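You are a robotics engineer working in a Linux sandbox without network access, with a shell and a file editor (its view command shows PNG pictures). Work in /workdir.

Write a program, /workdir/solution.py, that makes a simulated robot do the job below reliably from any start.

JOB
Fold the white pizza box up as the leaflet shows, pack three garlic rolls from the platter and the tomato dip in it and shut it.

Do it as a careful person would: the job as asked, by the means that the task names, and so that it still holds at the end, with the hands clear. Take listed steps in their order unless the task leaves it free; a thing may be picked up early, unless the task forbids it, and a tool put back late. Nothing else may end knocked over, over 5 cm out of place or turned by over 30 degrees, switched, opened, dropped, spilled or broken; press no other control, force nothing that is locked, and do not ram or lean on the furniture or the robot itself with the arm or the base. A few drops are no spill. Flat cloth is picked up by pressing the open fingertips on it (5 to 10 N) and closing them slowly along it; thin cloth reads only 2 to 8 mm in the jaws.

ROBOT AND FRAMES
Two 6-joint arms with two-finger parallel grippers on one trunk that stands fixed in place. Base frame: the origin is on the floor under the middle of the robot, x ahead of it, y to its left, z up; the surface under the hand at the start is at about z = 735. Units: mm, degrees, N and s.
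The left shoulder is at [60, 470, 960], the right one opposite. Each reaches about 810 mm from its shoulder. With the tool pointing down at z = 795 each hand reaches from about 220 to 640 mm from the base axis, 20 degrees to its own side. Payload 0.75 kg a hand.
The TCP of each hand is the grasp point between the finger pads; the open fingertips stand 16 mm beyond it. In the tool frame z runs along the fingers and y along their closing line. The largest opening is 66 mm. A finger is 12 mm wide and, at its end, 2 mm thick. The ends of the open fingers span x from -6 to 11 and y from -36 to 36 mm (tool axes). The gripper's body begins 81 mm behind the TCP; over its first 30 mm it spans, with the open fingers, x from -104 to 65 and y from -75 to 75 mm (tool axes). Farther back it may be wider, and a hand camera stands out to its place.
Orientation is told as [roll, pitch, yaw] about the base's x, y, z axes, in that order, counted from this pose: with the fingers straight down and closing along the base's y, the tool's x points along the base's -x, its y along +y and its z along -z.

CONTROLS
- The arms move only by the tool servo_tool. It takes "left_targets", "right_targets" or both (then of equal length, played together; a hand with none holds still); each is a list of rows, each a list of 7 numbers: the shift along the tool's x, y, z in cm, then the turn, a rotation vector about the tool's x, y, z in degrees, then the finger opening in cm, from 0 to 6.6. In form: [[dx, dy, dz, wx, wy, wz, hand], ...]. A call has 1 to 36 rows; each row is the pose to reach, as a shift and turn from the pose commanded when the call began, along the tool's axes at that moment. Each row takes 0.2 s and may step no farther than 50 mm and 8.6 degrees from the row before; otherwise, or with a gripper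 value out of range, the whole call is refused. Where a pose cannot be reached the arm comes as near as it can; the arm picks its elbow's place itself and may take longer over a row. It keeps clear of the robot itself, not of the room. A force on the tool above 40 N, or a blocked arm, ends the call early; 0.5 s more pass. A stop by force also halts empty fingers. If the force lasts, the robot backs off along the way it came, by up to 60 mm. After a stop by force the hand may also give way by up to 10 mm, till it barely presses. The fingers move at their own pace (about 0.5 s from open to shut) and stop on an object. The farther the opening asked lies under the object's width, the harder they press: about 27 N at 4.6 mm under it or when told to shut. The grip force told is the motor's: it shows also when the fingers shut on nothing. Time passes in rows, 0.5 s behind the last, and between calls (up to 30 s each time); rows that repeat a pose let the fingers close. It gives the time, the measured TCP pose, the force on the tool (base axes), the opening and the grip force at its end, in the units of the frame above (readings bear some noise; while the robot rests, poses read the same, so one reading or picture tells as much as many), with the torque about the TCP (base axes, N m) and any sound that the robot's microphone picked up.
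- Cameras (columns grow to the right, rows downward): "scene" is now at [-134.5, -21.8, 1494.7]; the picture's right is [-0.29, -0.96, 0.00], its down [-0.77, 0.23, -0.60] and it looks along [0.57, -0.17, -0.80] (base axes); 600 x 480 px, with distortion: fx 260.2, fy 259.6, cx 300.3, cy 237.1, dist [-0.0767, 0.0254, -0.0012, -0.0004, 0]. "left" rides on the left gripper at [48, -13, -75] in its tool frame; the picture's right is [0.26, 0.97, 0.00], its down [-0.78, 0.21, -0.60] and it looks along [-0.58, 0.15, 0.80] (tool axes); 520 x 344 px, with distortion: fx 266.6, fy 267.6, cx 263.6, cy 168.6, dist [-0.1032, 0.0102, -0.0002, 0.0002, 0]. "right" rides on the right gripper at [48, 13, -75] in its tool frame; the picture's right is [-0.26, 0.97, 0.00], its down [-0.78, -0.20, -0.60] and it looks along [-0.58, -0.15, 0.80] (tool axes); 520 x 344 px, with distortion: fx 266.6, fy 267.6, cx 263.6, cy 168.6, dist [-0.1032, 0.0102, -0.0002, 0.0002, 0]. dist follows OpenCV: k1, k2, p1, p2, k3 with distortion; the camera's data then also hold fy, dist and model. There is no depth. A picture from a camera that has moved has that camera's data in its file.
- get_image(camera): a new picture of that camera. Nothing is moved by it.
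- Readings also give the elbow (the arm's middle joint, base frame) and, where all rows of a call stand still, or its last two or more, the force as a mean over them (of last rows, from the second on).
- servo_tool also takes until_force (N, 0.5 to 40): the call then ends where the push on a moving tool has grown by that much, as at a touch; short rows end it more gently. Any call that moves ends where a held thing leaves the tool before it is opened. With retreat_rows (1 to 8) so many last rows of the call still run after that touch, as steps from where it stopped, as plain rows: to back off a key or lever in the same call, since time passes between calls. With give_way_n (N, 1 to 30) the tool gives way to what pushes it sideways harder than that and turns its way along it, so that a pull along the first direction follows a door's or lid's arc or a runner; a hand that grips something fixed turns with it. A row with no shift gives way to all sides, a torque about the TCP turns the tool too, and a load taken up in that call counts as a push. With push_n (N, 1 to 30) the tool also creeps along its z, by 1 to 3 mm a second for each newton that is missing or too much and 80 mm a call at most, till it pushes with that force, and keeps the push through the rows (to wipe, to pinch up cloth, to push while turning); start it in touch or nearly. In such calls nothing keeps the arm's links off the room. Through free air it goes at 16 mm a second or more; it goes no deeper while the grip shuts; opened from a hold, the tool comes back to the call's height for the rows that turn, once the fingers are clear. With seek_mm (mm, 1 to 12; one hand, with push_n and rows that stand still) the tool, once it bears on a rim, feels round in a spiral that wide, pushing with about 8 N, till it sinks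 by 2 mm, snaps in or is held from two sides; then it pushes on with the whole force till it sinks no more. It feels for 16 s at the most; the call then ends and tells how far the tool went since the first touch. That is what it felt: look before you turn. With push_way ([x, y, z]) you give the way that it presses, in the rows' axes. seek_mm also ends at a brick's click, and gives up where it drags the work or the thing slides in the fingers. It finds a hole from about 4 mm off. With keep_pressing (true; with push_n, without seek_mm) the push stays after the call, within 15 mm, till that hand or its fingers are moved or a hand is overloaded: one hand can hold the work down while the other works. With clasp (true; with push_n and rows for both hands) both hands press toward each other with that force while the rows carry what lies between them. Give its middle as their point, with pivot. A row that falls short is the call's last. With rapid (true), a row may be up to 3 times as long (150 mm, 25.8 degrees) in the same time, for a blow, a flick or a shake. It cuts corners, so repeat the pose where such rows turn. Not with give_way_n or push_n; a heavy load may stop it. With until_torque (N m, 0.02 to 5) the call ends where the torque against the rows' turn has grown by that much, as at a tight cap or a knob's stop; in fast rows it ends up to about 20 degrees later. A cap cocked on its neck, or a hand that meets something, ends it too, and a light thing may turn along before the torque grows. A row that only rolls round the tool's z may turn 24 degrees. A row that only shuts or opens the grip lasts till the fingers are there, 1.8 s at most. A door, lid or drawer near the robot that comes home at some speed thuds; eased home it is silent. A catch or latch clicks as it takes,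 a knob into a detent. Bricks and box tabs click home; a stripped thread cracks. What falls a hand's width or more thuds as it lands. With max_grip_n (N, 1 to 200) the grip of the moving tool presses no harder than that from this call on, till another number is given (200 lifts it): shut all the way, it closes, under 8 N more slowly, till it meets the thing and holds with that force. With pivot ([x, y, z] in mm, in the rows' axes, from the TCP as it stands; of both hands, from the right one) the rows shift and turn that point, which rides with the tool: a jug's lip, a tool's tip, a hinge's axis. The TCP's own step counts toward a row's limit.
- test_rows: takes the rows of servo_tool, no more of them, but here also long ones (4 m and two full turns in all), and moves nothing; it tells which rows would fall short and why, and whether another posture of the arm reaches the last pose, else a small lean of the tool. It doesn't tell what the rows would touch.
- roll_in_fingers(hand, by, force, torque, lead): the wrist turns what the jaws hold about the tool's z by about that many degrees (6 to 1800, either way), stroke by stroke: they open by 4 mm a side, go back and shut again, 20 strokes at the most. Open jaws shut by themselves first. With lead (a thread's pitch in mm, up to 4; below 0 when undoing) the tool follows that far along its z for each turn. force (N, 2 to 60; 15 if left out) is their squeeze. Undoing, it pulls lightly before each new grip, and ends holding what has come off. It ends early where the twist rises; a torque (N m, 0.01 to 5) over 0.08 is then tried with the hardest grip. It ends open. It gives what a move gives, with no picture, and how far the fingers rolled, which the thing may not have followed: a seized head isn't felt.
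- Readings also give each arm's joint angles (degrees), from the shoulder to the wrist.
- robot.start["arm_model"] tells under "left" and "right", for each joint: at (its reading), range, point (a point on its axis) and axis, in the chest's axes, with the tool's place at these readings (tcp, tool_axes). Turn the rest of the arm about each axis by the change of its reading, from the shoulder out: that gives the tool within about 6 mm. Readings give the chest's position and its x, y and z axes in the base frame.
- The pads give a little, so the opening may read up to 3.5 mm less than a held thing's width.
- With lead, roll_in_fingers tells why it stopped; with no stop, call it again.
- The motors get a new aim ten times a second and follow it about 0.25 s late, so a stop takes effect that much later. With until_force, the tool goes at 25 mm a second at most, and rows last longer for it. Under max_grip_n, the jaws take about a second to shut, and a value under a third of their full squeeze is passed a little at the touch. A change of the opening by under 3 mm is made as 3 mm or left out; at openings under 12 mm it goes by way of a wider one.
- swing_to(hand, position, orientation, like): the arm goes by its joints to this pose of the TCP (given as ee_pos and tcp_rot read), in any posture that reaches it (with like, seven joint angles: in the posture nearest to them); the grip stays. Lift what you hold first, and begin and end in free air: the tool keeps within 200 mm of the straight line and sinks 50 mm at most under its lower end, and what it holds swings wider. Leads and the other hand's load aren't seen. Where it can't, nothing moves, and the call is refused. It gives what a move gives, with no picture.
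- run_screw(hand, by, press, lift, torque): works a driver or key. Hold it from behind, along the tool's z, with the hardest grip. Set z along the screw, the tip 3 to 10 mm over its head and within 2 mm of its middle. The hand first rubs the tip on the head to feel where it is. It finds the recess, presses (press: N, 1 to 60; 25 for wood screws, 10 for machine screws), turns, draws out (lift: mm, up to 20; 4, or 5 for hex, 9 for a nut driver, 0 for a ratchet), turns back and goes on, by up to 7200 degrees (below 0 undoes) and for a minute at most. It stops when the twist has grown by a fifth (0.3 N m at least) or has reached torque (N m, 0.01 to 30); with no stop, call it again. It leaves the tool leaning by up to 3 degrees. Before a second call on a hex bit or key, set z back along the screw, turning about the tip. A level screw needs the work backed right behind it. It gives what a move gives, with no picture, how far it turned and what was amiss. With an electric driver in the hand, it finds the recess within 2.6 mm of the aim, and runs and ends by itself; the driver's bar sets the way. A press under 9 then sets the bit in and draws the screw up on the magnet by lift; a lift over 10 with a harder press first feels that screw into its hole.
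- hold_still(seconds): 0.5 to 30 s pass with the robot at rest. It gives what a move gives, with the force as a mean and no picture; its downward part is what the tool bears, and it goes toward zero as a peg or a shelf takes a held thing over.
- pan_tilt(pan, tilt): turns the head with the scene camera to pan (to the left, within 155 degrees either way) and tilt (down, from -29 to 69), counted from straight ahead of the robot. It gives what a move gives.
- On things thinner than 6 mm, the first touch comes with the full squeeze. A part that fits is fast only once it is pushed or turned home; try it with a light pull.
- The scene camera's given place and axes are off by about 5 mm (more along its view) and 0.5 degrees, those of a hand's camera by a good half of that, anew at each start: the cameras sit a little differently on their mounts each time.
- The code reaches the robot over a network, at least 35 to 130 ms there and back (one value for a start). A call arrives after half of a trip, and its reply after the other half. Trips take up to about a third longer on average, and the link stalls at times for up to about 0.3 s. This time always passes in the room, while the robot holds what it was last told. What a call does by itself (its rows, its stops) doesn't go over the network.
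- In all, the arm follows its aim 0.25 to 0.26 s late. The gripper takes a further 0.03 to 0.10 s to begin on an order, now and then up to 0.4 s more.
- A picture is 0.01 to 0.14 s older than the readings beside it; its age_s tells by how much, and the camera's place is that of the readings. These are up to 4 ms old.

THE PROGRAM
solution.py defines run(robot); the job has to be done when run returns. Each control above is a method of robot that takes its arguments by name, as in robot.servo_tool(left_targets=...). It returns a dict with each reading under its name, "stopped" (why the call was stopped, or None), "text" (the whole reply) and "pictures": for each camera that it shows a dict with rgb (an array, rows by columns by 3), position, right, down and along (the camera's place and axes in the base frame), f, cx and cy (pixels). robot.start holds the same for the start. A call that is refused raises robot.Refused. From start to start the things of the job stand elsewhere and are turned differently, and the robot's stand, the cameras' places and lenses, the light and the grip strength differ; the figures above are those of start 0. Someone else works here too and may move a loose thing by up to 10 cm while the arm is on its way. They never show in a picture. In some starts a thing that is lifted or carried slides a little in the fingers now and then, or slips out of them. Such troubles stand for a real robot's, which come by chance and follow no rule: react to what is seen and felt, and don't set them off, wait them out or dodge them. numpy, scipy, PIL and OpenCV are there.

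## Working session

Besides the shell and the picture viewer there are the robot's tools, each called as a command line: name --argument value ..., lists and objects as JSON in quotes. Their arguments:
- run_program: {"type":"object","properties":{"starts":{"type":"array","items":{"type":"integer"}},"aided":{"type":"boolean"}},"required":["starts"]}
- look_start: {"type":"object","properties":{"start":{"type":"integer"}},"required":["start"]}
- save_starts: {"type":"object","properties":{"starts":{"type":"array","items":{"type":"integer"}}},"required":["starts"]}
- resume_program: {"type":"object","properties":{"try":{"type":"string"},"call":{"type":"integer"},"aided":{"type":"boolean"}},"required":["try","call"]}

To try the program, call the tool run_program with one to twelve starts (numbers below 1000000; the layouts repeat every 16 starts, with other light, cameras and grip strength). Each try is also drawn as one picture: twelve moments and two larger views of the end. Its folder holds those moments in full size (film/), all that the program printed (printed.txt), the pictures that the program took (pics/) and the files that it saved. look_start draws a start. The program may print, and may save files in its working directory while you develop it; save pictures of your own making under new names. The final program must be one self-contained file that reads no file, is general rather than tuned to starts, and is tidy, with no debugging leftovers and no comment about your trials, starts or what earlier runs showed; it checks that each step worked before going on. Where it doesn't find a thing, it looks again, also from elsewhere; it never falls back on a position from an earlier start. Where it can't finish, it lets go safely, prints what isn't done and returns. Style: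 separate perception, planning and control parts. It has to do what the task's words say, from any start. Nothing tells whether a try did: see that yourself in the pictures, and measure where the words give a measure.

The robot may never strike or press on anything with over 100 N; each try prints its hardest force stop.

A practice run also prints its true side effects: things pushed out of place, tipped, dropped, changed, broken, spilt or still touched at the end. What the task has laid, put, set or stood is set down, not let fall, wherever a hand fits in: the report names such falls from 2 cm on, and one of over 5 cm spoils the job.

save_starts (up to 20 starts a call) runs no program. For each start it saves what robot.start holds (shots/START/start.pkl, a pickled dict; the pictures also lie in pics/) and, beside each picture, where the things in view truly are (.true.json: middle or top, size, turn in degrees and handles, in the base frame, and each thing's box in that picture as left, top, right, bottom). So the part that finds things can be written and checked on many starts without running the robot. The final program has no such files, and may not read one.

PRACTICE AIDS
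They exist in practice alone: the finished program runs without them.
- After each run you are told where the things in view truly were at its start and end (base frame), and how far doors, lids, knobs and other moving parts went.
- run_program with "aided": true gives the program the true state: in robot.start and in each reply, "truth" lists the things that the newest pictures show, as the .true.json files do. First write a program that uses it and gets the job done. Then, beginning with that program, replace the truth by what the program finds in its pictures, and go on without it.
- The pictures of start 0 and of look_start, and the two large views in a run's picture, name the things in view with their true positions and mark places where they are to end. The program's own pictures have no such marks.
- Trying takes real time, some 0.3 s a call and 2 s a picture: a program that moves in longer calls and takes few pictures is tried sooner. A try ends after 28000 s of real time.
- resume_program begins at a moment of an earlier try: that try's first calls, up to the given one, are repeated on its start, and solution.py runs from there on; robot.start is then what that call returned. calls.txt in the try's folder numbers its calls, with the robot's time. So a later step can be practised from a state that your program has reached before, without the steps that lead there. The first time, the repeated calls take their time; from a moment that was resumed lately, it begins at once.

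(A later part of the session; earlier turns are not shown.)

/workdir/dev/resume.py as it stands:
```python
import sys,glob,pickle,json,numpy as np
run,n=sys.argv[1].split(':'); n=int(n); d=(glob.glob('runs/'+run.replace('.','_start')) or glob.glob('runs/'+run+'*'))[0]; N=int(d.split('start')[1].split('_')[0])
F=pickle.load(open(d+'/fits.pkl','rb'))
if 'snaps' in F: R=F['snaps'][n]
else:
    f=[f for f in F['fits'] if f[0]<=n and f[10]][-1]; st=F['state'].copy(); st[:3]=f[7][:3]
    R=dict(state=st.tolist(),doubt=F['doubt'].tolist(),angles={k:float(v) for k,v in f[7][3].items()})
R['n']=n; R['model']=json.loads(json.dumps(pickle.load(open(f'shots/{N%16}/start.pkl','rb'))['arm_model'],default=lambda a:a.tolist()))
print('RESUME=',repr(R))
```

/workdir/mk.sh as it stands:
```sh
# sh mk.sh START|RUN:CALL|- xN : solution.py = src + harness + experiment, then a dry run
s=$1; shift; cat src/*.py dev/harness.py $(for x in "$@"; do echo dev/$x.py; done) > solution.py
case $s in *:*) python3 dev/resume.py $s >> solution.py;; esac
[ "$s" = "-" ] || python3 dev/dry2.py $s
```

```bash
cd /workdir && cat dev/dryall.py; cat dev/all.py; cat src/f_plan.py | sed -n '/def over_food/,$p'; grep -n "def pitch_for" -A12 src/f_plan.py
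```

```text
@guarded
def run(D):
    D.tracker.expect(Box(D.R.truth.x,D.R.truth.y,D.R.truth.yaw)); D.tracker.expect=(lambda f: lambda box=None,*a: f(box if box is None or box.yaw!=22 else None,*a))(D.tracker.expect)
    pinch=D.pinch_home
    def pinched(locked): pinch(locked); D.motion.clicks+=2
    D.pinch_home=pinched
    def pack():
        D.park(D.left)
        for p,slot in zip(((272,-372),(727,-327),(660,-182),(362,-215)),SLOTS):
            D.inventory(); p=vec(*p,747); D.move(D.right,[over_food(p,h,WIDE) for h in(170,0,72)]); pitch=pitch_for(p); D.move(D.right,[over_slot(D.box,slot,max(pitch - 16, min(pitch + 8, 12)),h,0) for h in(76,0,100)])
        try: D.loose=lambda *a:[]; D.sweep(ROLL)
        except Failed: pass
        D.park(D.right)
    D.pack=pack
    do_steps(D); print([l for l in LOG if l[:2]=='##' or 'FAIL' in l],file=sys.stderr)
@guarded
def run(D): do_steps(D)
def over_food(place, height, opening):
    """The right hand over a piece of food that stands at `place`, on a line along which its camera keeps it in sight."""
    way, pitch = place - SHOULDER["right"], pitch_for(place)
    heading = np.degrees(np.arctan2(way[1], way[0]))
    back = -tool(heading, max(pitch - 12, 0))[:, 2]
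    return Pose.at_tip(place + UP * GRASP_HEIGHT + back / back[2] * height, tool(heading, pitch), opening)


def over_slot(box, slot, pitch, height, opening):
    """The right hand with a piece of food over its place in the box."""
    x, y, heading = slot
    return Pose.at_tip(box.world((x, y, CARD + GRASP_HEIGHT + height)), tool(box.yaw + heading, pitch), opening)


def free_slot(packed):
    """The first slot that is clear of the food in the box, or else the one with most room."""
    def room(slot):
        return min([42.0] + [np.hypot(slot[0] - place[0], slot[1] - place[1]) for place in packed])
    return max(SLOTS, key=room)
240:def pitch_for(place):
241-    """How far the right hand must be pitched to reach a place on the table."""
242-    distance = np.linalg.norm((place - SHOULDER["right"])[:2])
243-    return float(np.interp(distance, (250, 330, 600, 690, 740), (-4, 10, 12, 34, 48)))
244-
245-
246-def over_food(place, height, opening):
247-    """The right hand over a piece of food that stands at `place`, on a line along which its camera keeps it in sight."""
248-    way, pitch = place - SHOULDER["right"], pitch_for(place)
249-    heading = np.degrees(np.arctan2(way[1], way[0]))
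250-    back = -tool(heading, max(pitch - 12, 0))[:, 2]
251-    return Pose.at_tip(place + UP * GRASP_HEIGHT + back / back[2] * height, tool(heading, pitch), opening)
252-
```

```bash
cd /workdir && sed -i 's/def pinched(locked): pinch(locked)/def pinched(): pinch()/' dev/dryall.py && sh mk.sh 4 dryall 2>&1 | grep -v table | tail -20; cat runs/044_start31/printed.txt | tail; ls runs/044_start31 | head -20; sh mk.sh - all
```

```text
  !! 30 [('stroke', 1409), ('pressing', 1397)] {'left platform': 10}
  !! 252 [('stroke', 1409), ('pressing', 1397)] {'left platform': 11}
  !! 302 [('stand_up', 1500), ('press_over', 1465)] {'left platform': 11}
['## 0 find the blank n=0 t=0', '## 1 slide it within reach n=5 t=0', '## 2 fold the sides up n=14 t=0', '## 3 fold the ears in n=107 t=0', '## 4 fold the front wall and lock the inner wall n=163 t=0', '## 5 crease the wings and the flap n=229 t=0', '## 6 raise the back wall and the lid n=355 t=0', '## 7 pack the rolls and the dip n=383 t=0', '## 8 shut the lid n=418 t=0']
dry ok 444 calls
565 1039s FAILED pack the rolls and the dip: no further tomato dip was found tip [-397 -108  216] F [ 0  0 -2] T [0. 0. 0.] g 66/0 | (416,-21,-92) F=90 T=95 I=84 B=33 P~43 Sf=90 Eff~90 Ebf=86 Wf=98 Sn=91 Efn~90 Ebn=87 Wn~100
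calls.txt
film
film.png
fits.pkl
log.txt
out.pkl
pics
printed.txt
solution.py
```

run_program --starts '[61,63,48,49,51,53,54,55,56,57,58,79]' --aided true

```text
start 61: the program ran to its end; ended at 1032 s after 536 calls; force stops 1, the hardest at 48 N; side effects: none; picture: runs/047_start61/film.png
truly, at the start (base frame, mm): white pizza box middle [411.0, 253.0, 736.0], turned -149.0 degrees; garlic roll middle [561.0, -308.0, 760.0], turned 132.0 degrees; white pizza box inside top [412.0, 252.0, 738.0], turned -149.0 degrees; garlic roll middle [660.0, -182.0, 760.0], turned 52.0 degrees; garlic roll middle [611.0, -245.0, 760.0], turned 92.0 degrees; tomato dip middle [512.0, -371.0, 760.0], turned 142.0 degrees; white pizza box right back ear middle [374.0, 105.0, 736.0], turned to 0.0 degrees (shut 90.0, open 0.0); white pizza box right side middle [318.0, 197.0, 736.0], turned to -0.0 degrees (shut 90.0, open 0.0); white pizza box right lid wing middle [438.0, 19.0, 736.0], turned to 0.0 degrees (shut 90.0, open 0.0); white pizza box back wall middle [467.0, 160.0, 736.0], turned to -0.0 degrees (shut 90.0, open 0.0); white pizza box lid middle [520.0, 72.0, 736.0], turned to 0.0 degrees (shut 90.0, open 0.0); white pizza box right front ear middle [263.0, 289.0, 736.0], turned to -0.0 degrees (shut 90.0, open 0.0); white pizza box front wall middle [355.0, 346.0, 736.0], turned to -0.0 degrees (shut 90.0, open 0.0); white pizza box left back ear middle [559.0, 217.0, 736.0], turned to 0.0 degrees (shut 90.0, open 0.0); white pizza box left side middle [503.0, 309.0, 736.0], turned to -0.0 degrees (shut 90.0, open 0.0); white pizza box wall top middle [339.0, 371.0, 736.0], turned to -0.0 degrees (shut 90.0, open 0.0)
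truly, at the end (base frame, mm): white pizza box middle [391.0, 200.0, 736.0], turned 180.0 degrees; white pizza box wall top middle [391.0, 278.0, 789.0], turned to 94.0 degrees (shut 90.0, open 0.0); white pizza box right lid wing middle [317.0, 196.0, 769.0], turned to 99.1 degrees (shut 90.0, open 0.0); white pizza box lid middle [391.0, 193.0, 789.0], turned to 92.6 degrees (shut 90.0, open 0.0); white pizza box right side middle [309.0, 200.0, 763.0], turned to 89.8 degrees (shut 90.0, open 0.0); white pizza box lid flap middle [391.0, 270.0, 767.0], turned to 87.1 degrees (shut 90.0, open 0.0); white pizza box inner wall middle [391.0, 275.0, 763.0], turned to 85.2 degrees (shut 90.0, open 0.0); white pizza box front wall middle [391.0, 282.0, 763.0], turned to 89.5 degrees (shut 90.0, open 0.0); white pizza box back wall middle [391.0, 117.0, 763.0], turned to 87.7 degrees (shut 90.0, open 0.0); white pizza box left side middle [473.0, 200.0, 763.0], turned to 89.8 degrees (shut 90.0, open 0.0); platter middle [586.0, -276.0, 741.0], turned 142.0 degrees
truly, parts that move: white pizza box right back ear turns from 90 (shut) to 0 (open) degrees: 0 at the start, -71.6 to 161.6 on the way, 89.5 at the end; white pizza box right side turns from 90 (shut) to 0 (open) degrees: -0 at the start, -0 to 161 on the way, 89.8 at the end; white pizza box right lid wing turns from 90 (shut) to 0 (open) degrees: 0 at the start, 0 to 172 on the way, 99.1 at the end; white pizza box back wall turns from 90 (shut) to 0 (open) degrees: -0 at the start, -1.9 to 90.5 on the way, 87.7 at the end; white pizza box lid turns from 90 (shut) to 0 (open) degrees: 0 at the start, -0.6 to 92.7 on the way, 92.6 at the end; white pizza box right front ear turns from 90 (shut) to 0 (open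) degrees: -0 at the start, -78.2 to 161.3 on the way, 89.6 at the end; white pizza box front wall turns from 90 (shut) to 0 (open) degrees: -0 at the start, -0.1 to 90.5 on the way, 89.5 at the end; white pizza box left back ear turns from 90 (shut) to 0 (open) degrees: 0 at the start, -78.9 to 159.5 on the way, 89.5 at the end
536 1029s DONE tip [-82  62 143] F [ 1 -2  0] T [-0. -0.  0.] g 66/0 | (391,200,0) F=90 T=94 I=85 B=88 L=93 P=87 Sf=90 Eff=90 Ebf~90 Wf~99 Sn=90 Efn~90 Ebn=90 Wn=99

start 63: the program ran to its end; ended at 1105 s after 583 calls; force stops 2, the hardest at 42 N; side effects: none; picture: runs/047_start63/film.png
truly, at the start (base frame, mm): white pizza box middle [356.0, 196.0, 736.0], turned -158.0 degrees; garlic roll middle [658.0, -260.0, 760.0], turned 1.0 degrees; white pizza box inside top [357.0, 194.0, 738.0], turned -158.0 degrees; garlic roll middle [498.0, -263.0, 760.0], turned 81.0 degrees; garlic roll middle [578.0, -262.0, 760.0], turned 41.0 degrees; tomato dip middle [418.0, -265.0, 760.0], turned 91.0 degrees; white pizza box back wall middle [396.0, 95.0, 736.0], turned to -0.0 degrees (shut 90.0, open 0.0); white pizza box left back ear middle [496.0, 136.0, 736.0], turned to 0.0 degrees (shut 90.0, open 0.0); white pizza box lid middle [435.0, -1.0, 736.0], turned to 0.0 degrees (shut 90.0, open 0.0); white pizza box right back ear middle [296.0, 56.0, 736.0], turned to 0.0 degrees (shut 90.0, open 0.0); white pizza box left side middle [457.0, 236.0, 736.0], turned to -0.0 degrees (shut 90.0, open 0.0); white pizza box left lid wing middle [526.0, 33.0, 736.0], turned to 0.0 degrees (shut 90.0, open 0.0); white pizza box right lid wing middle [345.0, -40.0, 736.0], turned to 0.0 degrees (shut 90.0, open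 0.0); white pizza box right side middle [256.0, 156.0, 736.0], turned to 0.0 degrees (shut 90.0, open 0.0); white pizza box lid flap middle [471.0, -92.0, 736.0], turned to 0.0 degrees (shut 90.0, open 0.0); white pizza box front wall middle [316.0, 296.0, 736.0], turned to -0.0 degrees (shut 90.0, open 0.0)
truly, at the end (base frame, mm): white pizza box middle [388.0, 202.0, 736.0], turned 179.0 degrees; white pizza box wall top middle [389.0, 280.0, 789.0], turned to 94.4 degrees (shut 90.0, open 0.0); white pizza box right lid wing middle [314.0, 199.0, 769.0], turned to 99.3 degrees (shut 90.0, open 0.0); white pizza box right side middle [306.0, 203.0, 763.0], turned to 89.8 degrees (shut 90.0, open 0.0); white pizza box lid middle [388.0, 195.0, 789.0], turned to 92.7 degrees (shut 90.0, open 0.0); white pizza box lid flap middle [389.0, 272.0, 766.0], turned to 87.0 degrees (shut 90.0, open 0.0); white pizza box inner wall middle [389.0, 277.0, 763.0], turned to 84.8 degrees (shut 90.0, open 0.0); white pizza box front wall middle [389.0, 284.0, 763.0], turned to 89.5 degrees (shut 90.0, open 0.0); white pizza box back wall middle [387.0, 119.0, 763.0], turned to 87.7 degrees (shut 90.0, open 0.0); white pizza box left side middle [470.0, 201.0, 763.0], turned to 89.8 degrees (shut 90.0, open 0.0); platter middle [538.0, -263.0, 741.0], turned 91.0 degrees
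truly, parts that move: white pizza box back wall turns from 90 (shut) to 0 (open) degrees: -0 at the start, -1.4 to 90.5 on the way, 87.7 at the end; white pizza box left back ear turns from 90 (shut) to 0 (open) degrees: 0 at the start, -78.9 to 159.5 on the way, 89.5 at the end; white pizza box lid turns from 90 (shut) to 0 (open) degrees: 0 at the start, -1.4 to 92.7 on the way, 92.7 at the end; white pizza box right back ear turns from 90 (shut) to 0 (open) degrees: 0 at the start, -78.9 to 161.2 on the way, 89.5 at the end; white pizza box left side turns from 90 (shut) to 0 (open) degrees: -0 at the start, -0 to 161.4 on the way, 89.8 at the end; white pizza box left lid wing turns from 90 (shut) to 0 (open) degrees: 0 at the start, 0 to 172 on the way, 97.9 at the end; white pizza box right lid wing turns from 90 (shut) to 0 (open) degrees: 0 at the start, 0 to 172 on the way, 99.3 at the end; white pizza box right side turns from 90 (shut) to 0 (open) degrees: 0 at the start, 0 to 161.7 on the way, 89.8 at the end
583 1102s DONE tip [-82  64 144] F [ 2 -1  0] T [-0.  0.  0.] g 66/0 | (388,202,-1) F=90 T=94 I=85 B=88 L=93 P=87 Sf=90 Eff=90 Ebf~90 Wf~98 Sn=90 Efn~90 Ebn=90 Wn=99

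start 48: the program ran to its end; ended at 1033 s after 548 calls; force stops 0; side effects: none; picture: runs/047_start48/film.png
truly, at the start (base frame, mm): white pizza box middle [453.0, 157.0, 736.0], turned -179.0 degrees; garlic roll middle [451.0, -365.0, 760.0], turned -172.0 degrees; white pizza box inside top [453.0, 155.0, 738.0], turned -179.0 degrees; garlic roll middle [519.0, -407.0, 760.0], turned -132.0 degrees; garlic roll middle [384.0, -322.0, 760.0], turned 148.0 degrees; tomato dip middle [587.0, -450.0, 760.0], turned -122.0 degrees; white pizza box right back ear middle [346.0, 48.0, 736.0], turned to 0.0 degrees (shut 90.0, open 0.0); white pizza box right lid wing middle [358.0, -59.0, 736.0], turned to 0.0 degrees (shut 90.0, open 0.0); white pizza box back wall middle [454.0, 49.0, 736.0], turned to -0.0 degrees (shut 90.0, open 0.0); white pizza box lid middle [455.0, -54.0, 736.0], turned to 0.0 degrees (shut 90.0, open 0.0); white pizza box right side middle [345.0, 156.0, 736.0], turned to -0.0 degrees (shut 90.0, open 0.0); platter middle [485.0, -386.0, 741.0], turned -122.0 degrees; white pizza box lid flap middle [456.0, -153.0, 736.0], turned to 0.0 degrees (shut 90.0, open 0.0); white pizza box left lid wing middle [553.0, -57.0, 736.0], turned to 0.0 degrees (shut 90.0, open 0.0); white pizza box left back ear middle [562.0, 50.0, 736.0], turned to 0.0 degrees (shut 90.0, open 0.0); white pizza box right front ear middle [344.0, 263.0, 736.0], turned to -0.0 degrees (shut 90.0, open 0.0)
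truly, at the end (base frame, mm): white pizza box middle [382.0, 205.0, 736.0], turned 180.0 degrees; white pizza box wall top middle [383.0, 284.0, 789.0], turned to 93.8 degrees (shut 90.0, open 0.0); white pizza box right lid wing middle [309.0, 201.0, 766.0], turned to 99.4 degrees (shut 90.0, open 0.0); white pizza box right side middle [301.0, 206.0, 763.0], turned to 89.8 degrees (shut 90.0, open 0.0); white pizza box lid middle [382.0, 198.0, 786.0], turned to 94.7 degrees (shut 90.0, open 0.0); white pizza box inner wall middle [383.0, 280.0, 763.0], turned to 85.4 degrees (shut 90.0, open 0.0); white pizza box front wall middle [383.0, 287.0, 763.0], turned to 89.5 degrees (shut 90.0, open 0.0); white pizza box lid flap middle [383.0, 275.0, 761.0], turned to 85.1 degrees (shut 90.0, open 0.0); white pizza box back wall middle [382.0, 123.0, 763.0], turned to 87.8 degrees (shut 90.0, open 0.0); white pizza box left side middle [464.0, 205.0, 763.0], turned to 89.9 degrees (shut 90.0, open 0.0); platter middle [485.0, -386.0, 741.0], turned -122.0 degrees
truly, parts that move: white pizza box right back ear turns from 90 (shut) to 0 (open) degrees: 0 at the start, -78.9 to 160.7 on the way, 89.5 at the end; white pizza box right lid wing turns from 90 (shut) to 0 (open) degrees: 0 at the start, 0 to 172 on the way, 99.4 at the end; white pizza box back wall turns from 90 (shut) to 0 (open) degrees: -0 at the start, -2.6 to 90.5 on the way, 87.8 at the end; white pizza box lid turns from 90 (shut) to 0 (open) degrees: 0 at the start, -0.6 to 94.7 on the way, 94.7 at the end; white pizza box right side turns from 90 (shut) to 0 (open) degrees: -0 at the start, -0 to 161.8 on the way, 89.8 at the end; white pizza box lid flap turns from 90 (shut) to 0 (open) degrees: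 0 at the start, 0 to 107 on the way, 85.1 at the end; white pizza box left lid wing turns from 90 (shut) to 0 (open) degrees: 0 at the start, 0 to 172 on the way, 99.8 at the end; white pizza box left back ear turns from 90 (shut) to 0 (open) degrees: 0 at the start, -78.9 to 161.5 on the way, 89.5 at the end
548 1030s DONE tip [-73  66 144] F [ 2 -2 -1] T [-0.1  0.   0.1] g 66/0 | (382,205,0) F=90 T=94 I=85 B=88 L=95 P=85 Sf=90 Eff=90 Ebf~90 Wf~100 Sn=90 Efn~90 Ebn=90 Wn=99

start 49: the program ran to its end; ended at 709 s after 378 calls; force stops 2, the hardest at 43 N; side effects: none; picture: runs/047_start49/film.png
truly, at the start (base frame, mm): white pizza box middle [381.0, 103.0, 736.0], turned -139.0 degrees; garlic roll middle [331.0, -466.0, 760.0], turned -107.0 degrees; white pizza box inside top [382.0, 101.0, 738.0], turned -139.0 degrees; garlic roll middle [354.0, -389.0, 760.0], turned -67.0 degrees; garlic roll middle [377.0, -312.0, 760.0], turned -27.0 degrees; tomato dip middle [400.0, -236.0, 760.0], turned -17.0 degrees; white pizza box right side middle [299.0, 32.0, 736.0], turned to -0.0 degrees (shut 90.0, open 0.0); white pizza box right back ear middle [369.0, -49.0, 736.0], turned to 0.0 degrees (shut 90.0, open 0.0); white pizza box right front ear middle [229.0, 114.0, 736.0], turned to -0.0 degrees (shut 90.0, open 0.0); platter middle [366.0, -351.0, 741.0], turned -17.0 degrees; white pizza box back wall middle [451.0, 20.0, 736.0], turned to -0.0 degrees (shut 90.0, open 0.0); white pizza box front wall middle [311.0, 185.0, 736.0], turned to -0.0 degrees (shut 90.0, open 0.0); white pizza box right lid wing middle [447.0, -124.0, 736.0], turned to 0.0 degrees (shut 90.0, open 0.0); white pizza box wall top middle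 [291.0, 208.0, 736.0], turned to -0.0 degrees (shut 90.0, open 0.0); white pizza box inner wall middle [272.0, 230.0, 736.0], turned to -0.0 degrees (shut 90.0, open 0.0); white pizza box lid middle [518.0, -58.0, 736.0], turned to 0.0 degrees (shut 90.0, open 0.0)
truly, at the end (base frame, mm): white pizza box middle [419.0, 172.0, 737.0], turned -175.0 degrees; garlic roll middle [331.0, -466.0, 760.0], turned -107.0 degrees; white pizza box inside top [419.0, 170.0, 738.0], turned -175.0 degrees; garlic roll middle [354.0, -389.0, 760.0], turned -67.0 degrees; garlic roll middle [377.0, -312.0, 760.0], turned -27.0 degrees; tomato dip middle [400.0, -236.0, 760.0], turned -17.0 degrees; white pizza box right front ear middle [360.0, 246.0, 762.0], turned to 87.4 degrees (shut 90.0, open 0.0); white pizza box left back ear middle [480.0, 97.0, 765.0], turned to 87.0 degrees (shut 90.0, open 0.0); white pizza box right back ear middle [375.0, 87.0, 762.0], turned to 85.2 degrees (shut 90.0, open 0.0); white pizza box inner wall middle [404.0, 336.0, 758.0], turned to 5.3 degrees (shut 90.0, open 0.0); white pizza box left front ear middle [465.0, 255.0, 765.0], turned to 88.1 degrees (shut 90.0, open 0.0); white pizza box wall top middle [406.0, 308.0, 750.0], turned to -1.4 degrees (shut 90.0, open 0.0); white pizza box left side middle [502.0, 179.0, 763.0], turned to 85.8 degrees (shut 90.0, open 0.0); white pizza box right side middle [338.0, 164.0, 763.0], turned to 91.8 degrees (shut 90.0, open 0.0); white pizza box front wall middle [409.0, 279.0, 743.0], turned to 13.7 degrees (shut 90.0, open 0.0); white pizza box back wall middle [428.0, 64.0, 736.0], turned to -0.0 degrees (shut 90.0, open 0.0)
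truly, parts that move: white pizza box right side turns from 90 (shut) to 0 (open) degrees: -0 at the start, -0 to 160.7 on the way, 91.8 at the end; white pizza box right back ear turns from 90 (shut) to 0 (open) degrees: 0 at the start, -68.2 to 162.5 on the way, 85.2 at the end; white pizza box right front ear turns from 90 (shut) to 0 (open) degrees: -0 at the start, -76.9 to 159.5 on the way, 87.4 at the end; white pizza box back wall turns from 90 (shut) to 0 (open) degrees: -0 at the start, -0.9 to 8 on the way, -0 at the end; white pizza box front wall turns from 90 (shut) to 0 (open) degrees: -0 at the start, -0.1 to 90.6 on the way, 13.7 at the end; white pizza box right lid wing turns from 90 (shut) to 0 (open) degrees: 0 at the start, 0 to 0.5 on the way, 0.4 at the end; white pizza box wall top turns from 90 (shut) to 0 (open) degrees: -0 at the start, -3.1 to 14.3 on the way, -1.4 at the end; white pizza box inner wall turns from 90 (shut) to 0 (open) degrees: -0 at the start, -0.2 to 24.6 on the way, 5.3 at the end
378 708s FAILED fold the front wall and lock the inner wall: the tabs of the inner wall did not click in tip [-50 104 201] F [ 0  0 -1] T [-0.  -0.  -0.1] g 66/0 | (419,172,5) F=14 I=5 Sf=86 Eff=88 Ebf=87 Sn=92 Efn=87 Ebn=85

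start 51: the program ran to its end; ended at 1151 s after 588 calls; force stops 0; side effects: none; picture: runs/047_start51/film.png
truly, at the start (base frame, mm): white pizza box middle [389.0, 79.0, 736.0], turned -159.0 degrees; garlic roll middle [288.0, -295.0, 760.0], turned 174.0 degrees; white pizza box inside top [390.0, 78.0, 738.0], turned -159.0 degrees; garlic roll middle [447.0, -312.0, 760.0], turned -106.0 degrees; garlic roll middle [368.0, -304.0, 760.0], turned -146.0 degrees; tomato dip middle [527.0, -321.0, 760.0], turned -96.0 degrees; white pizza box right side middle [288.0, 41.0, 736.0], turned to -0.0 degrees (shut 90.0, open 0.0); white pizza box right back ear middle [326.0, -59.0, 736.0], turned to 0.0 degrees (shut 90.0, open 0.0); white pizza box back wall middle [428.0, -22.0, 736.0], turned to -0.0 degrees (shut 90.0, open 0.0); platter middle [407.0, -308.0, 741.0], turned -96.0 degrees; white pizza box right lid wing middle [374.0, -156.0, 736.0], turned to 0.0 degrees (shut 90.0, open 0.0); white pizza box right front ear middle [251.0, 142.0, 736.0], turned to -0.0 degrees (shut 90.0, open 0.0); white pizza box lid middle [464.0, -118.0, 736.0], turned to 0.0 degrees (shut 90.0, open 0.0); white pizza box front wall middle [351.0, 181.0, 736.0], turned to -0.0 degrees (shut 90.0, open 0.0); white pizza box left side middle [491.0, 117.0, 736.0], turned to -0.0 degrees (shut 90.0, open 0.0); white pizza box left back ear middle [528.0, 17.0, 736.0], turned to 0.0 degrees (shut 90.0, open 0.0)
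truly, at the end (base frame, mm): white pizza box middle [392.0, 200.0, 736.0], turned 179.0 degrees; white pizza box wall top middle [393.0, 278.0, 789.0], turned to 93.9 degrees (shut 90.0, open 0.0); white pizza box right lid wing middle [318.0, 198.0, 768.0], turned to 100.2 degrees (shut 90.0, open 0.0); white pizza box right side middle [310.0, 202.0, 763.0], turned to 89.8 degrees (shut 90.0, open 0.0); white pizza box lid middle [392.0, 193.0, 789.0], turned to 92.9 degrees (shut 90.0, open 0.0); white pizza box lid flap middle [393.0, 270.0, 766.0], turned to 86.8 degrees (shut 90.0, open 0.0); white pizza box inner wall middle [393.0, 275.0, 763.0], turned to 85.3 degrees (shut 90.0, open 0.0); white pizza box front wall middle [393.0, 282.0, 763.0], turned to 89.5 degrees (shut 90.0, open 0.0); white pizza box back wall middle [390.0, 117.0, 763.0], turned to 87.7 degrees (shut 90.0, open 0.0); white pizza box left side middle [473.0, 198.0, 763.0], turned to 89.9 degrees (shut 90.0, open 0.0); platter middle [407.0, -308.0, 741.0], turned -96.0 degrees
truly, parts that move: white pizza box right side turns from 90 (shut) to 0 (open) degrees: -0 at the start, -0 to 161.8 on the way, 89.8 at the end; white pizza box right back ear turns from 90 (shut) to 0 (open) degrees: 0 at the start, -78.9 to 161.3 on the way, 89.5 at the end; white pizza box back wall turns from 90 (shut) to 0 (open) degrees: -0 at the start, -7.4 to 90.5 on the way, 87.7 at the end; white pizza box right lid wing turns from 90 (shut) to 0 (open) degrees: 0 at the start, 0 to 172 on the way, 100.2 at the end; white pizza box right front ear turns from 90 (shut) to 0 (open) degrees: -0 at the start, -78.9 to 160.5 on the way, 89.6 at the end; white pizza box lid turns from 90 (shut) to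 0 (open) degrees: 0 at the start, -0.6 to 92.9 on the way, 92.9 at the end; white pizza box front wall turns from 90 (shut) to 0 (open) degrees: -0 at the start, -0.1 to 90.5 on the way, 89.5 at the end; white pizza box left side turns from 90 (shut) to 0 (open) degrees: -0 at the start, -0 to 161.5 on the way, 89.9 at the end
588 1148s DONE tip [-81  66 145] F [ 2 -2  0] T [-0.   0.   0.1] g 66/0 | (392,200,-1) F=90 T=94 I=85 B=88 L=93 P=87 Sf=90 Eff=90 Ebf~90 Wf~100 Sn=90 Efn~90 Ebn=90 Wn=100

start 53: the program ran to its end; ended at 1018 s after 531 calls; force stops 0; side effects: none; picture: runs/047_start53/film.png
truly, at the start (base frame, mm): white pizza box middle [343.0, 92.0, 736.0], turned -132.0 degrees; garlic roll middle [455.0, -260.0, 760.0], turned 86.0 degrees; white pizza box inside top [344.0, 91.0, 738.0], turned -132.0 degrees; garlic roll middle [534.0, -252.0, 760.0], turned 46.0 degrees; garlic roll middle [614.0, -244.0, 760.0], turned 6.0 degrees; tomato dip middle [375.0, -267.0, 760.0], turned 96.0 degrees; platter middle [494.0, -256.0, 741.0], turned 96.0 degrees; white pizza box right side middle [271.0, 12.0, 736.0], turned to -0.0 degrees (shut 90.0, open 0.0); white pizza box right back ear middle [351.0, -60.0, 736.0], turned to 0.0 degrees (shut 90.0, open 0.0); white pizza box right lid wing middle [438.0, -124.0, 736.0], turned to 0.0 degrees (shut 90.0, open 0.0); white pizza box right front ear middle [191.0, 84.0, 736.0], turned to -0.0 degrees (shut 90.0, open 0.0); white pizza box back wall middle [424.0, 20.0, 736.0], turned to -0.0 degrees (shut 90.0, open 0.0); white pizza box front wall middle [263.0, 164.0, 736.0], turned to -0.0 degrees (shut 90.0, open 0.0); white pizza box wall top middle [240.0,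 184.0, 736.0], turned to -0.0 degrees (shut 90.0, open 0.0); white pizza box lid flap middle [573.0, -115.0, 736.0], turned to 0.0 degrees (shut 90.0, open 0.0); white pizza box inner wall middle [218.0, 204.0, 736.0], turned to -0.0 degrees (shut 90.0, open 0.0)
truly, at the end (base frame, mm): white pizza box middle [383.0, 197.0, 736.0], turned -179.0 degrees; white pizza box wall top middle [382.0, 275.0, 789.0], turned to 94.2 degrees (shut 90.0, open 0.0); white pizza box right lid wing middle [309.0, 192.0, 769.0], turned to 99.9 degrees (shut 90.0, open 0.0); white pizza box lid middle [383.0, 190.0, 789.0], turned to 92.8 degrees (shut 90.0, open 0.0); white pizza box lid flap middle [382.0, 267.0, 766.0], turned to 86.9 degrees (shut 90.0, open 0.0); white pizza box right side middle [301.0, 196.0, 763.0], turned to 89.7 degrees (shut 90.0, open 0.0); white pizza box inner wall middle [382.0, 271.0, 763.0], turned to 85.0 degrees (shut 90.0, open 0.0); white pizza box front wall middle [382.0, 278.0, 763.0], turned to 89.5 degrees (shut 90.0, open 0.0); white pizza box back wall middle [384.0, 114.0, 763.0], turned to 87.7 degrees (shut 90.0, open 0.0); white pizza box left side middle [465.0, 197.0, 763.0], turned to 89.7 degrees (shut 90.0, open 0.0); platter middle [494.0, -256.0, 741.0], turned 96.0 degrees
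truly, parts that move: white pizza box right side turns from 90 (shut) to 0 (open) degrees: -0 at the start, -0 to 161.9 on the way, 89.7 at the end; white pizza box right back ear turns from 90 (shut) to 0 (open) degrees: 0 at the start, -78.9 to 161.7 on the way, 89.5 at the end; white pizza box right lid wing turns from 90 (shut) to 0 (open) degrees: 0 at the start, 0 to 172 on the way, 99.9 at the end; white pizza box right front ear turns from 90 (shut) to 0 (open) degrees: -0 at the start, -78.9 to 161 on the way, 90.1 at the end; white pizza box back wall turns from 90 (shut) to 0 (open) degrees: -0 at the start, -1.9 to 90.5 on the way, 87.7 at the end; white pizza box front wall turns from 90 (shut) to 0 (open) degrees: -0 at the start, -0.1 to 90.5 on the way, 89.5 at the end; white pizza box wall top turns from 90 (shut) to 0 (open) degrees: -0 at the start, -0 to 97.9 on the way, 94.2 at the end; white pizza box lid flap turns from 90 (shut) to 0 (open) degrees: 0 at the start, 0 to 113 on the way, 86.9 at the end
531 1014s DONE tip [-70  67 145] F [ 2 -3 -1] T [-0.  -0.   0.1] g 66/0 | (383,197,1) F=90 T=94 I=85 B=88 L=93 P=87 Sf=90 Eff=90 Ebf~90 Wf~98 Sn=90 Efn~90 Ebn=90 Wn=100

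start 54: the program ran to its end; ended at 1080 s after 583 calls; force stops 1, the hardest at 45 N; side effects: none; picture: runs/047_start54/film.png
truly, at the start (base frame, mm): white pizza box middle [467.0, 313.0, 736.0], turned 179.0 degrees; garlic roll middle [483.0, -247.0, 760.0], turned 83.0 degrees; white pizza box inside top [467.0, 312.0, 738.0], turned 179.0 degrees; garlic roll middle [563.0, -243.0, 760.0], turned 43.0 degrees; garlic roll middle [643.0, -238.0, 760.0], turned 3.0 degrees; tomato dip middle [403.0, -251.0, 760.0], turned 93.0 degrees; platter middle [523.0, -245.0, 741.0], turned 93.0 degrees; white pizza box right lid wing middle [365.0, 101.0, 736.0], turned to 0.0 degrees (shut 90.0, open 0.0); white pizza box right back ear middle [357.0, 208.0, 736.0], turned to 0.0 degrees (shut 90.0, open 0.0); white pizza box lid middle [462.0, 102.0, 736.0], turned to 0.0 degrees (shut 90.0, open 0.0); white pizza box lid flap middle [460.0, 4.0, 736.0], turned to 0.0 degrees (shut 90.0, open 0.0); white pizza box back wall middle [465.0, 205.0, 736.0], turned to -0.0 degrees (shut 90.0, open 0.0); white pizza box right side middle [359.0, 316.0, 736.0], turned to -0.0 degrees (shut 90.0, open 0.0); white pizza box left lid wing middle [560.0, 97.0, 736.0], turned to 0.0 degrees (shut 90.0, open 0.0); white pizza box left back ear middle [573.0, 203.0, 736.0], turned to 0.0 degrees (shut 90.0, open 0.0); white pizza box right front ear middle [362.0, 423.0, 736.0], turned to -0.0 degrees (shut 90.0, open 0.0)
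truly, at the end (base frame, mm): white pizza box middle [379.0, 209.0, 736.0], turned -180.0 degrees; white pizza box wall top middle [379.0, 288.0, 789.0], turned to 94.3 degrees (shut 90.0, open 0.0); white pizza box right lid wing middle [306.0, 205.0, 769.0], turned to 99.6 degrees (shut 90.0, open 0.0); white pizza box right side middle [298.0, 209.0, 763.0], turned to 89.8 degrees (shut 90.0, open 0.0); white pizza box lid middle [379.0, 202.0, 789.0], turned to 92.6 degrees (shut 90.0, open 0.0); white pizza box lid flap middle [379.0, 280.0, 767.0], turned to 87.1 degrees (shut 90.0, open 0.0); white pizza box inner wall middle [379.0, 284.0, 763.0], turned to 84.9 degrees (shut 90.0, open 0.0); white pizza box front wall middle [379.0, 291.0, 763.0], turned to 89.5 degrees (shut 90.0, open 0.0); white pizza box back wall middle [380.0, 127.0, 763.0], turned to 87.7 degrees (shut 90.0, open 0.0); white pizza box left side middle [461.0, 210.0, 763.0], turned to 89.8 degrees (shut 90.0, open 0.0); platter middle [523.0, -244.0, 741.0], turned 93.0 degrees
truly, parts that move: white pizza box right lid wing turns from 90 (shut) to 0 (open) degrees: 0 at the start, 0 to 172 on the way, 99.6 at the end; white pizza box right back ear turns from 90 (shut) to 0 (open) degrees: 0 at the start, -78.9 to 161.6 on the way, 89.5 at the end; white pizza box lid turns from 90 (shut) to 0 (open) degrees: 0 at the start, -0.7 to 92.7 on the way, 92.6 at the end; white pizza box lid flap turns from 90 (shut) to 0 (open) degrees: 0 at the start, 0 to 111.5 on the way, 87.1 at the end; white pizza box back wall turns from 90 (shut) to 0 (open) degrees: -0 at the start, -1.1 to 90.5 on the way, 87.7 at the end; white pizza box right side turns from 90 (shut) to 0 (open) degrees: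 -0 at the start, -0 to 161.8 on the way, 89.8 at the end; white pizza box left lid wing turns from 90 (shut) to 0 (open) degrees: 0 at the start, 0 to 172 on the way, 100.5 at the end; white pizza box left back ear turns from 90 (shut) to 0 (open) degrees: 0 at the start, -78.9 to 160.6 on the way, 89.5 at the end
583 1078s DONE tip [-75  62 142] F [ 2 -2 -1] T [-0.1 -0.   0.1] g 66/0 | (379,209,0) F=90 T=94 I=85 B=88 L=93 P=87 Sf=90 Eff=90 Ebf~90 Wf~100 Sn=90 Efn~90 Ebn=90 Wn=100

start 55: the program ran to its end; ended at 1146 s after 599 calls; force stops 0; side effects: none; picture: runs/047_start55/film.png
truly, at the start (base frame, mm): white pizza box middle [381.0, 132.0, 736.0], turned -147.0 degrees; garlic roll middle [330.0, -322.0, 760.0], turned -156.0 degrees; white pizza box inside top [382.0, 131.0, 738.0], turned -147.0 degrees; garlic roll middle [477.0, -258.0, 760.0], turned -76.0 degrees; garlic roll middle [403.0, -290.0, 760.0], turned -116.0 degrees; tomato dip middle [550.0, -226.0, 760.0], turned -66.0 degrees; platter middle [440.0, -274.0, 741.0], turned -66.0 degrees; white pizza box right side middle [291.0, 73.0, 736.0], turned to -0.0 degrees (shut 90.0, open 0.0); white pizza box right back ear middle [350.0, -17.0, 736.0], turned to 0.0 degrees (shut 90.0, open 0.0); white pizza box back wall middle [441.0, 42.0, 736.0], turned to -0.0 degrees (shut 90.0, open 0.0); white pizza box right front ear middle [232.0, 163.0, 736.0], turned to -0.0 degrees (shut 90.0, open 0.0); white pizza box front wall middle [322.0, 223.0, 736.0], turned to -0.0 degrees (shut 90.0, open 0.0); white pizza box right lid wing middle [418.0, -101.0, 736.0], turned to 0.0 degrees (shut 90.0, open 0.0); white pizza box left side middle [472.0, 192.0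, 736.0], turned to -0.0 degrees (shut 90.0, open 0.0); white pizza box lid middle [498.0, -44.0, 736.0], turned to 0.0 degrees (shut 90.0, open 0.0); white pizza box left back ear middle [531.0, 102.0, 736.0], turned to 0.0 degrees (shut 90.0, open 0.0)
truly, at the end (base frame, mm): white pizza box middle [395.0, 197.0, 736.0], turned 179.0 degrees; white pizza box wall top middle [396.0, 275.0, 789.0], turned to 94.4 degrees (shut 90.0, open 0.0); white pizza box right lid wing middle [321.0, 193.0, 768.0], turned to 99.0 degrees (shut 90.0, open 0.0); white pizza box right side middle [314.0, 197.0, 763.0], turned to 89.8 degrees (shut 90.0, open 0.0); white pizza box lid middle [395.0, 190.0, 788.0], turned to 93.4 degrees (shut 90.0, open 0.0); white pizza box lid flap middle [396.0, 267.0, 764.0], turned to 86.4 degrees (shut 90.0, open 0.0); white pizza box inner wall middle [396.0, 271.0, 763.0], turned to 84.8 degrees (shut 90.0, open 0.0); white pizza box front wall middle [396.0, 278.0, 763.0], turned to 89.5 degrees (shut 90.0, open 0.0); white pizza box back wall middle [394.0, 114.0, 763.0], turned to 87.7 degrees (shut 90.0, open 0.0); white pizza box left side middle [477.0, 196.0, 763.0], turned to 89.8 degrees (shut 90.0, open 0.0); platter middle [440.0, -274.0, 741.0], turned -66.0 degrees
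truly, parts that move: white pizza box right side turns from 90 (shut) to 0 (open) degrees: -0 at the start, -0 to 161.6 on the way, 89.8 at the end; white pizza box right back ear turns from 90 (shut) to 0 (open) degrees: 0 at the start, -78.9 to 172 on the way, 89.5 at the end; white pizza box back wall turns from 90 (shut) to 0 (open) degrees: -0 at the start, -1.9 to 90.5 on the way, 87.7 at the end; white pizza box right front ear turns from 90 (shut) to 0 (open) degrees: -0 at the start, -78.9 to 161.3 on the way, 89.6 at the end; white pizza box front wall turns from 90 (shut) to 0 (open) degrees: -0 at the start, -0.1 to 90.5 on the way, 89.5 at the end; white pizza box right lid wing turns from 90 (shut) to 0 (open) degrees: 0 at the start, 0 to 172 on the way, 99 at the end; white pizza box left side turns from 90 (shut) to 0 (open) degrees: -0 at the start, -0 to 161.5 on the way, 89.8 at the end; white pizza box lid turns from 90 (shut) to 0 (open) degrees: 0 at the start, -0.6 to 93.4 on the way, 93.4 at the end
599 1143s DONE tip [-83  63 142] F [ 2 -3  0] T [-0. -0.  0.] g 66/0 | (395,197,-1) F=90 T=94 I=85 B=88 L=93 P=86 Sf=90 Eff=90 Ebf~90 Wf~100 Sn=90 Efn~90 Ebn=90 Wn=99

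start 56: the program ran to its end; ended at 1100 s after 587 calls; force stops 1, the hardest at 40 N; side effects: none; picture: runs/047_start56/film.png
truly, at the start (base frame, mm): white pizza box middle [354.0, 118.0, 736.0], turned -152.0 degrees; garlic roll middle [572.0, -283.0, 760.0], turned 12.0 degrees; white pizza box inside top [355.0, 117.0, 738.0], turned -152.0 degrees; garlic roll middle [493.0, -300.0, 760.0], turned 52.0 degrees; garlic roll middle [415.0, -317.0, 760.0], turned 92.0 degrees; tomato dip middle [337.0, -335.0, 760.0], turned 102.0 degrees; white pizza box back wall middle [405.0, 22.0, 736.0], turned to -0.0 degrees (shut 90.0, open 0.0); white pizza box right back ear middle [309.0, -27.0, 736.0], turned to 0.0 degrees (shut 90.0, open 0.0); white pizza box right side middle [258.0, 68.0, 736.0], turned to -0.0 degrees (shut 90.0, open 0.0); white pizza box lid middle [453.0, -69.0, 736.0], turned to 0.0 degrees (shut 90.0, open 0.0); white pizza box right lid wing middle [368.0, -117.0, 736.0], turned to 0.0 degrees (shut 90.0, open 0.0); white pizza box left back ear middle [500.0, 73.0, 736.0], turned to 0.0 degrees (shut 90.0, open 0.0); platter middle [454.0, -309.0, 741.0], turned 102.0 degrees; white pizza box left side middle [450.0, 168.0, 736.0], turned to -0.0 degrees (shut 90.0, open 0.0); white pizza box left lid wing middle [540.0, -26.0, 736.0], turned to 0.0 degrees (shut 90.0, open 0.0); white pizza box front wall middle [304.0, 214.0, 736.0], turned to -0.0 degrees (shut 90.0, open 0.0)
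truly, at the end (base frame, mm): white pizza box middle [382.0, 204.0, 736.0], turned 180.0 degrees; white pizza box wall top middle [383.0, 282.0, 789.0], turned to 94.0 degrees (shut 90.0, open 0.0); white pizza box right lid wing middle [308.0, 201.0, 769.0], turned to 98.8 degrees (shut 90.0, open 0.0); white pizza box right side middle [301.0, 205.0, 763.0], turned to 89.7 degrees (shut 90.0, open 0.0); white pizza box lid middle [382.0, 197.0, 789.0], turned to 92.5 degrees (shut 90.0, open 0.0); white pizza box lid flap middle [383.0, 274.0, 767.0], turned to 87.2 degrees (shut 90.0, open 0.0); white pizza box inner wall middle [383.0, 279.0, 763.0], turned to 85.2 degrees (shut 90.0, open 0.0); white pizza box front wall middle [383.0, 286.0, 763.0], turned to 89.5 degrees (shut 90.0, open 0.0); white pizza box back wall middle [382.0, 121.0, 763.0], turned to 87.7 degrees (shut 90.0, open 0.0); white pizza box left side middle [464.0, 203.0, 763.0], turned to 89.7 degrees (shut 90.0, open 0.0); platter middle [454.0, -309.0, 741.0], turned 102.0 degrees
truly, parts that move: white pizza box back wall turns from 90 (shut) to 0 (open) degrees: -0 at the start, -1.9 to 90.5 on the way, 87.7 at the end; white pizza box right back ear turns from 90 (shut) to 0 (open) degrees: 0 at the start, -78.9 to 161.4 on the way, 89.5 at the end; white pizza box right side turns from 90 (shut) to 0 (open) degrees: -0 at the start, -0 to 161.9 on the way, 89.7 at the end; white pizza box lid turns from 90 (shut) to 0 (open) degrees: 0 at the start, -1.3 to 92.5 on the way, 92.5 at the end; white pizza box right lid wing turns from 90 (shut) to 0 (open) degrees: 0 at the start, 0 to 172 on the way, 98.8 at the end; white pizza box left back ear turns from 90 (shut) to 0 (open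) degrees: 0 at the start, -78.9 to 162.2 on the way, 89.5 at the end; white pizza box left side turns from 90 (shut) to 0 (open) degrees: -0 at the start, -0 to 161.7 on the way, 89.7 at the end; white pizza box left lid wing turns from 90 (shut) to 0 (open) degrees: 0 at the start, 0 to 172 on the way, 99.8 at the end
587 1097s DONE tip [-76  61 143] F [ 2 -1 -2] T [-0. -0.  0.] g 66/0 | (382,204,0) F=90 T=94 I=85 B=88 L=92 P=87 Sf=90 Eff=90 Ebf~90 Wf~100 Sn=90 Efn~90 Ebn=90 Wn=99

start 57: the program ran to its end; ended at 741 s after 424 calls; force stops 21, the hardest at 60 N; side effects: none; picture: runs/047_start57/film.png
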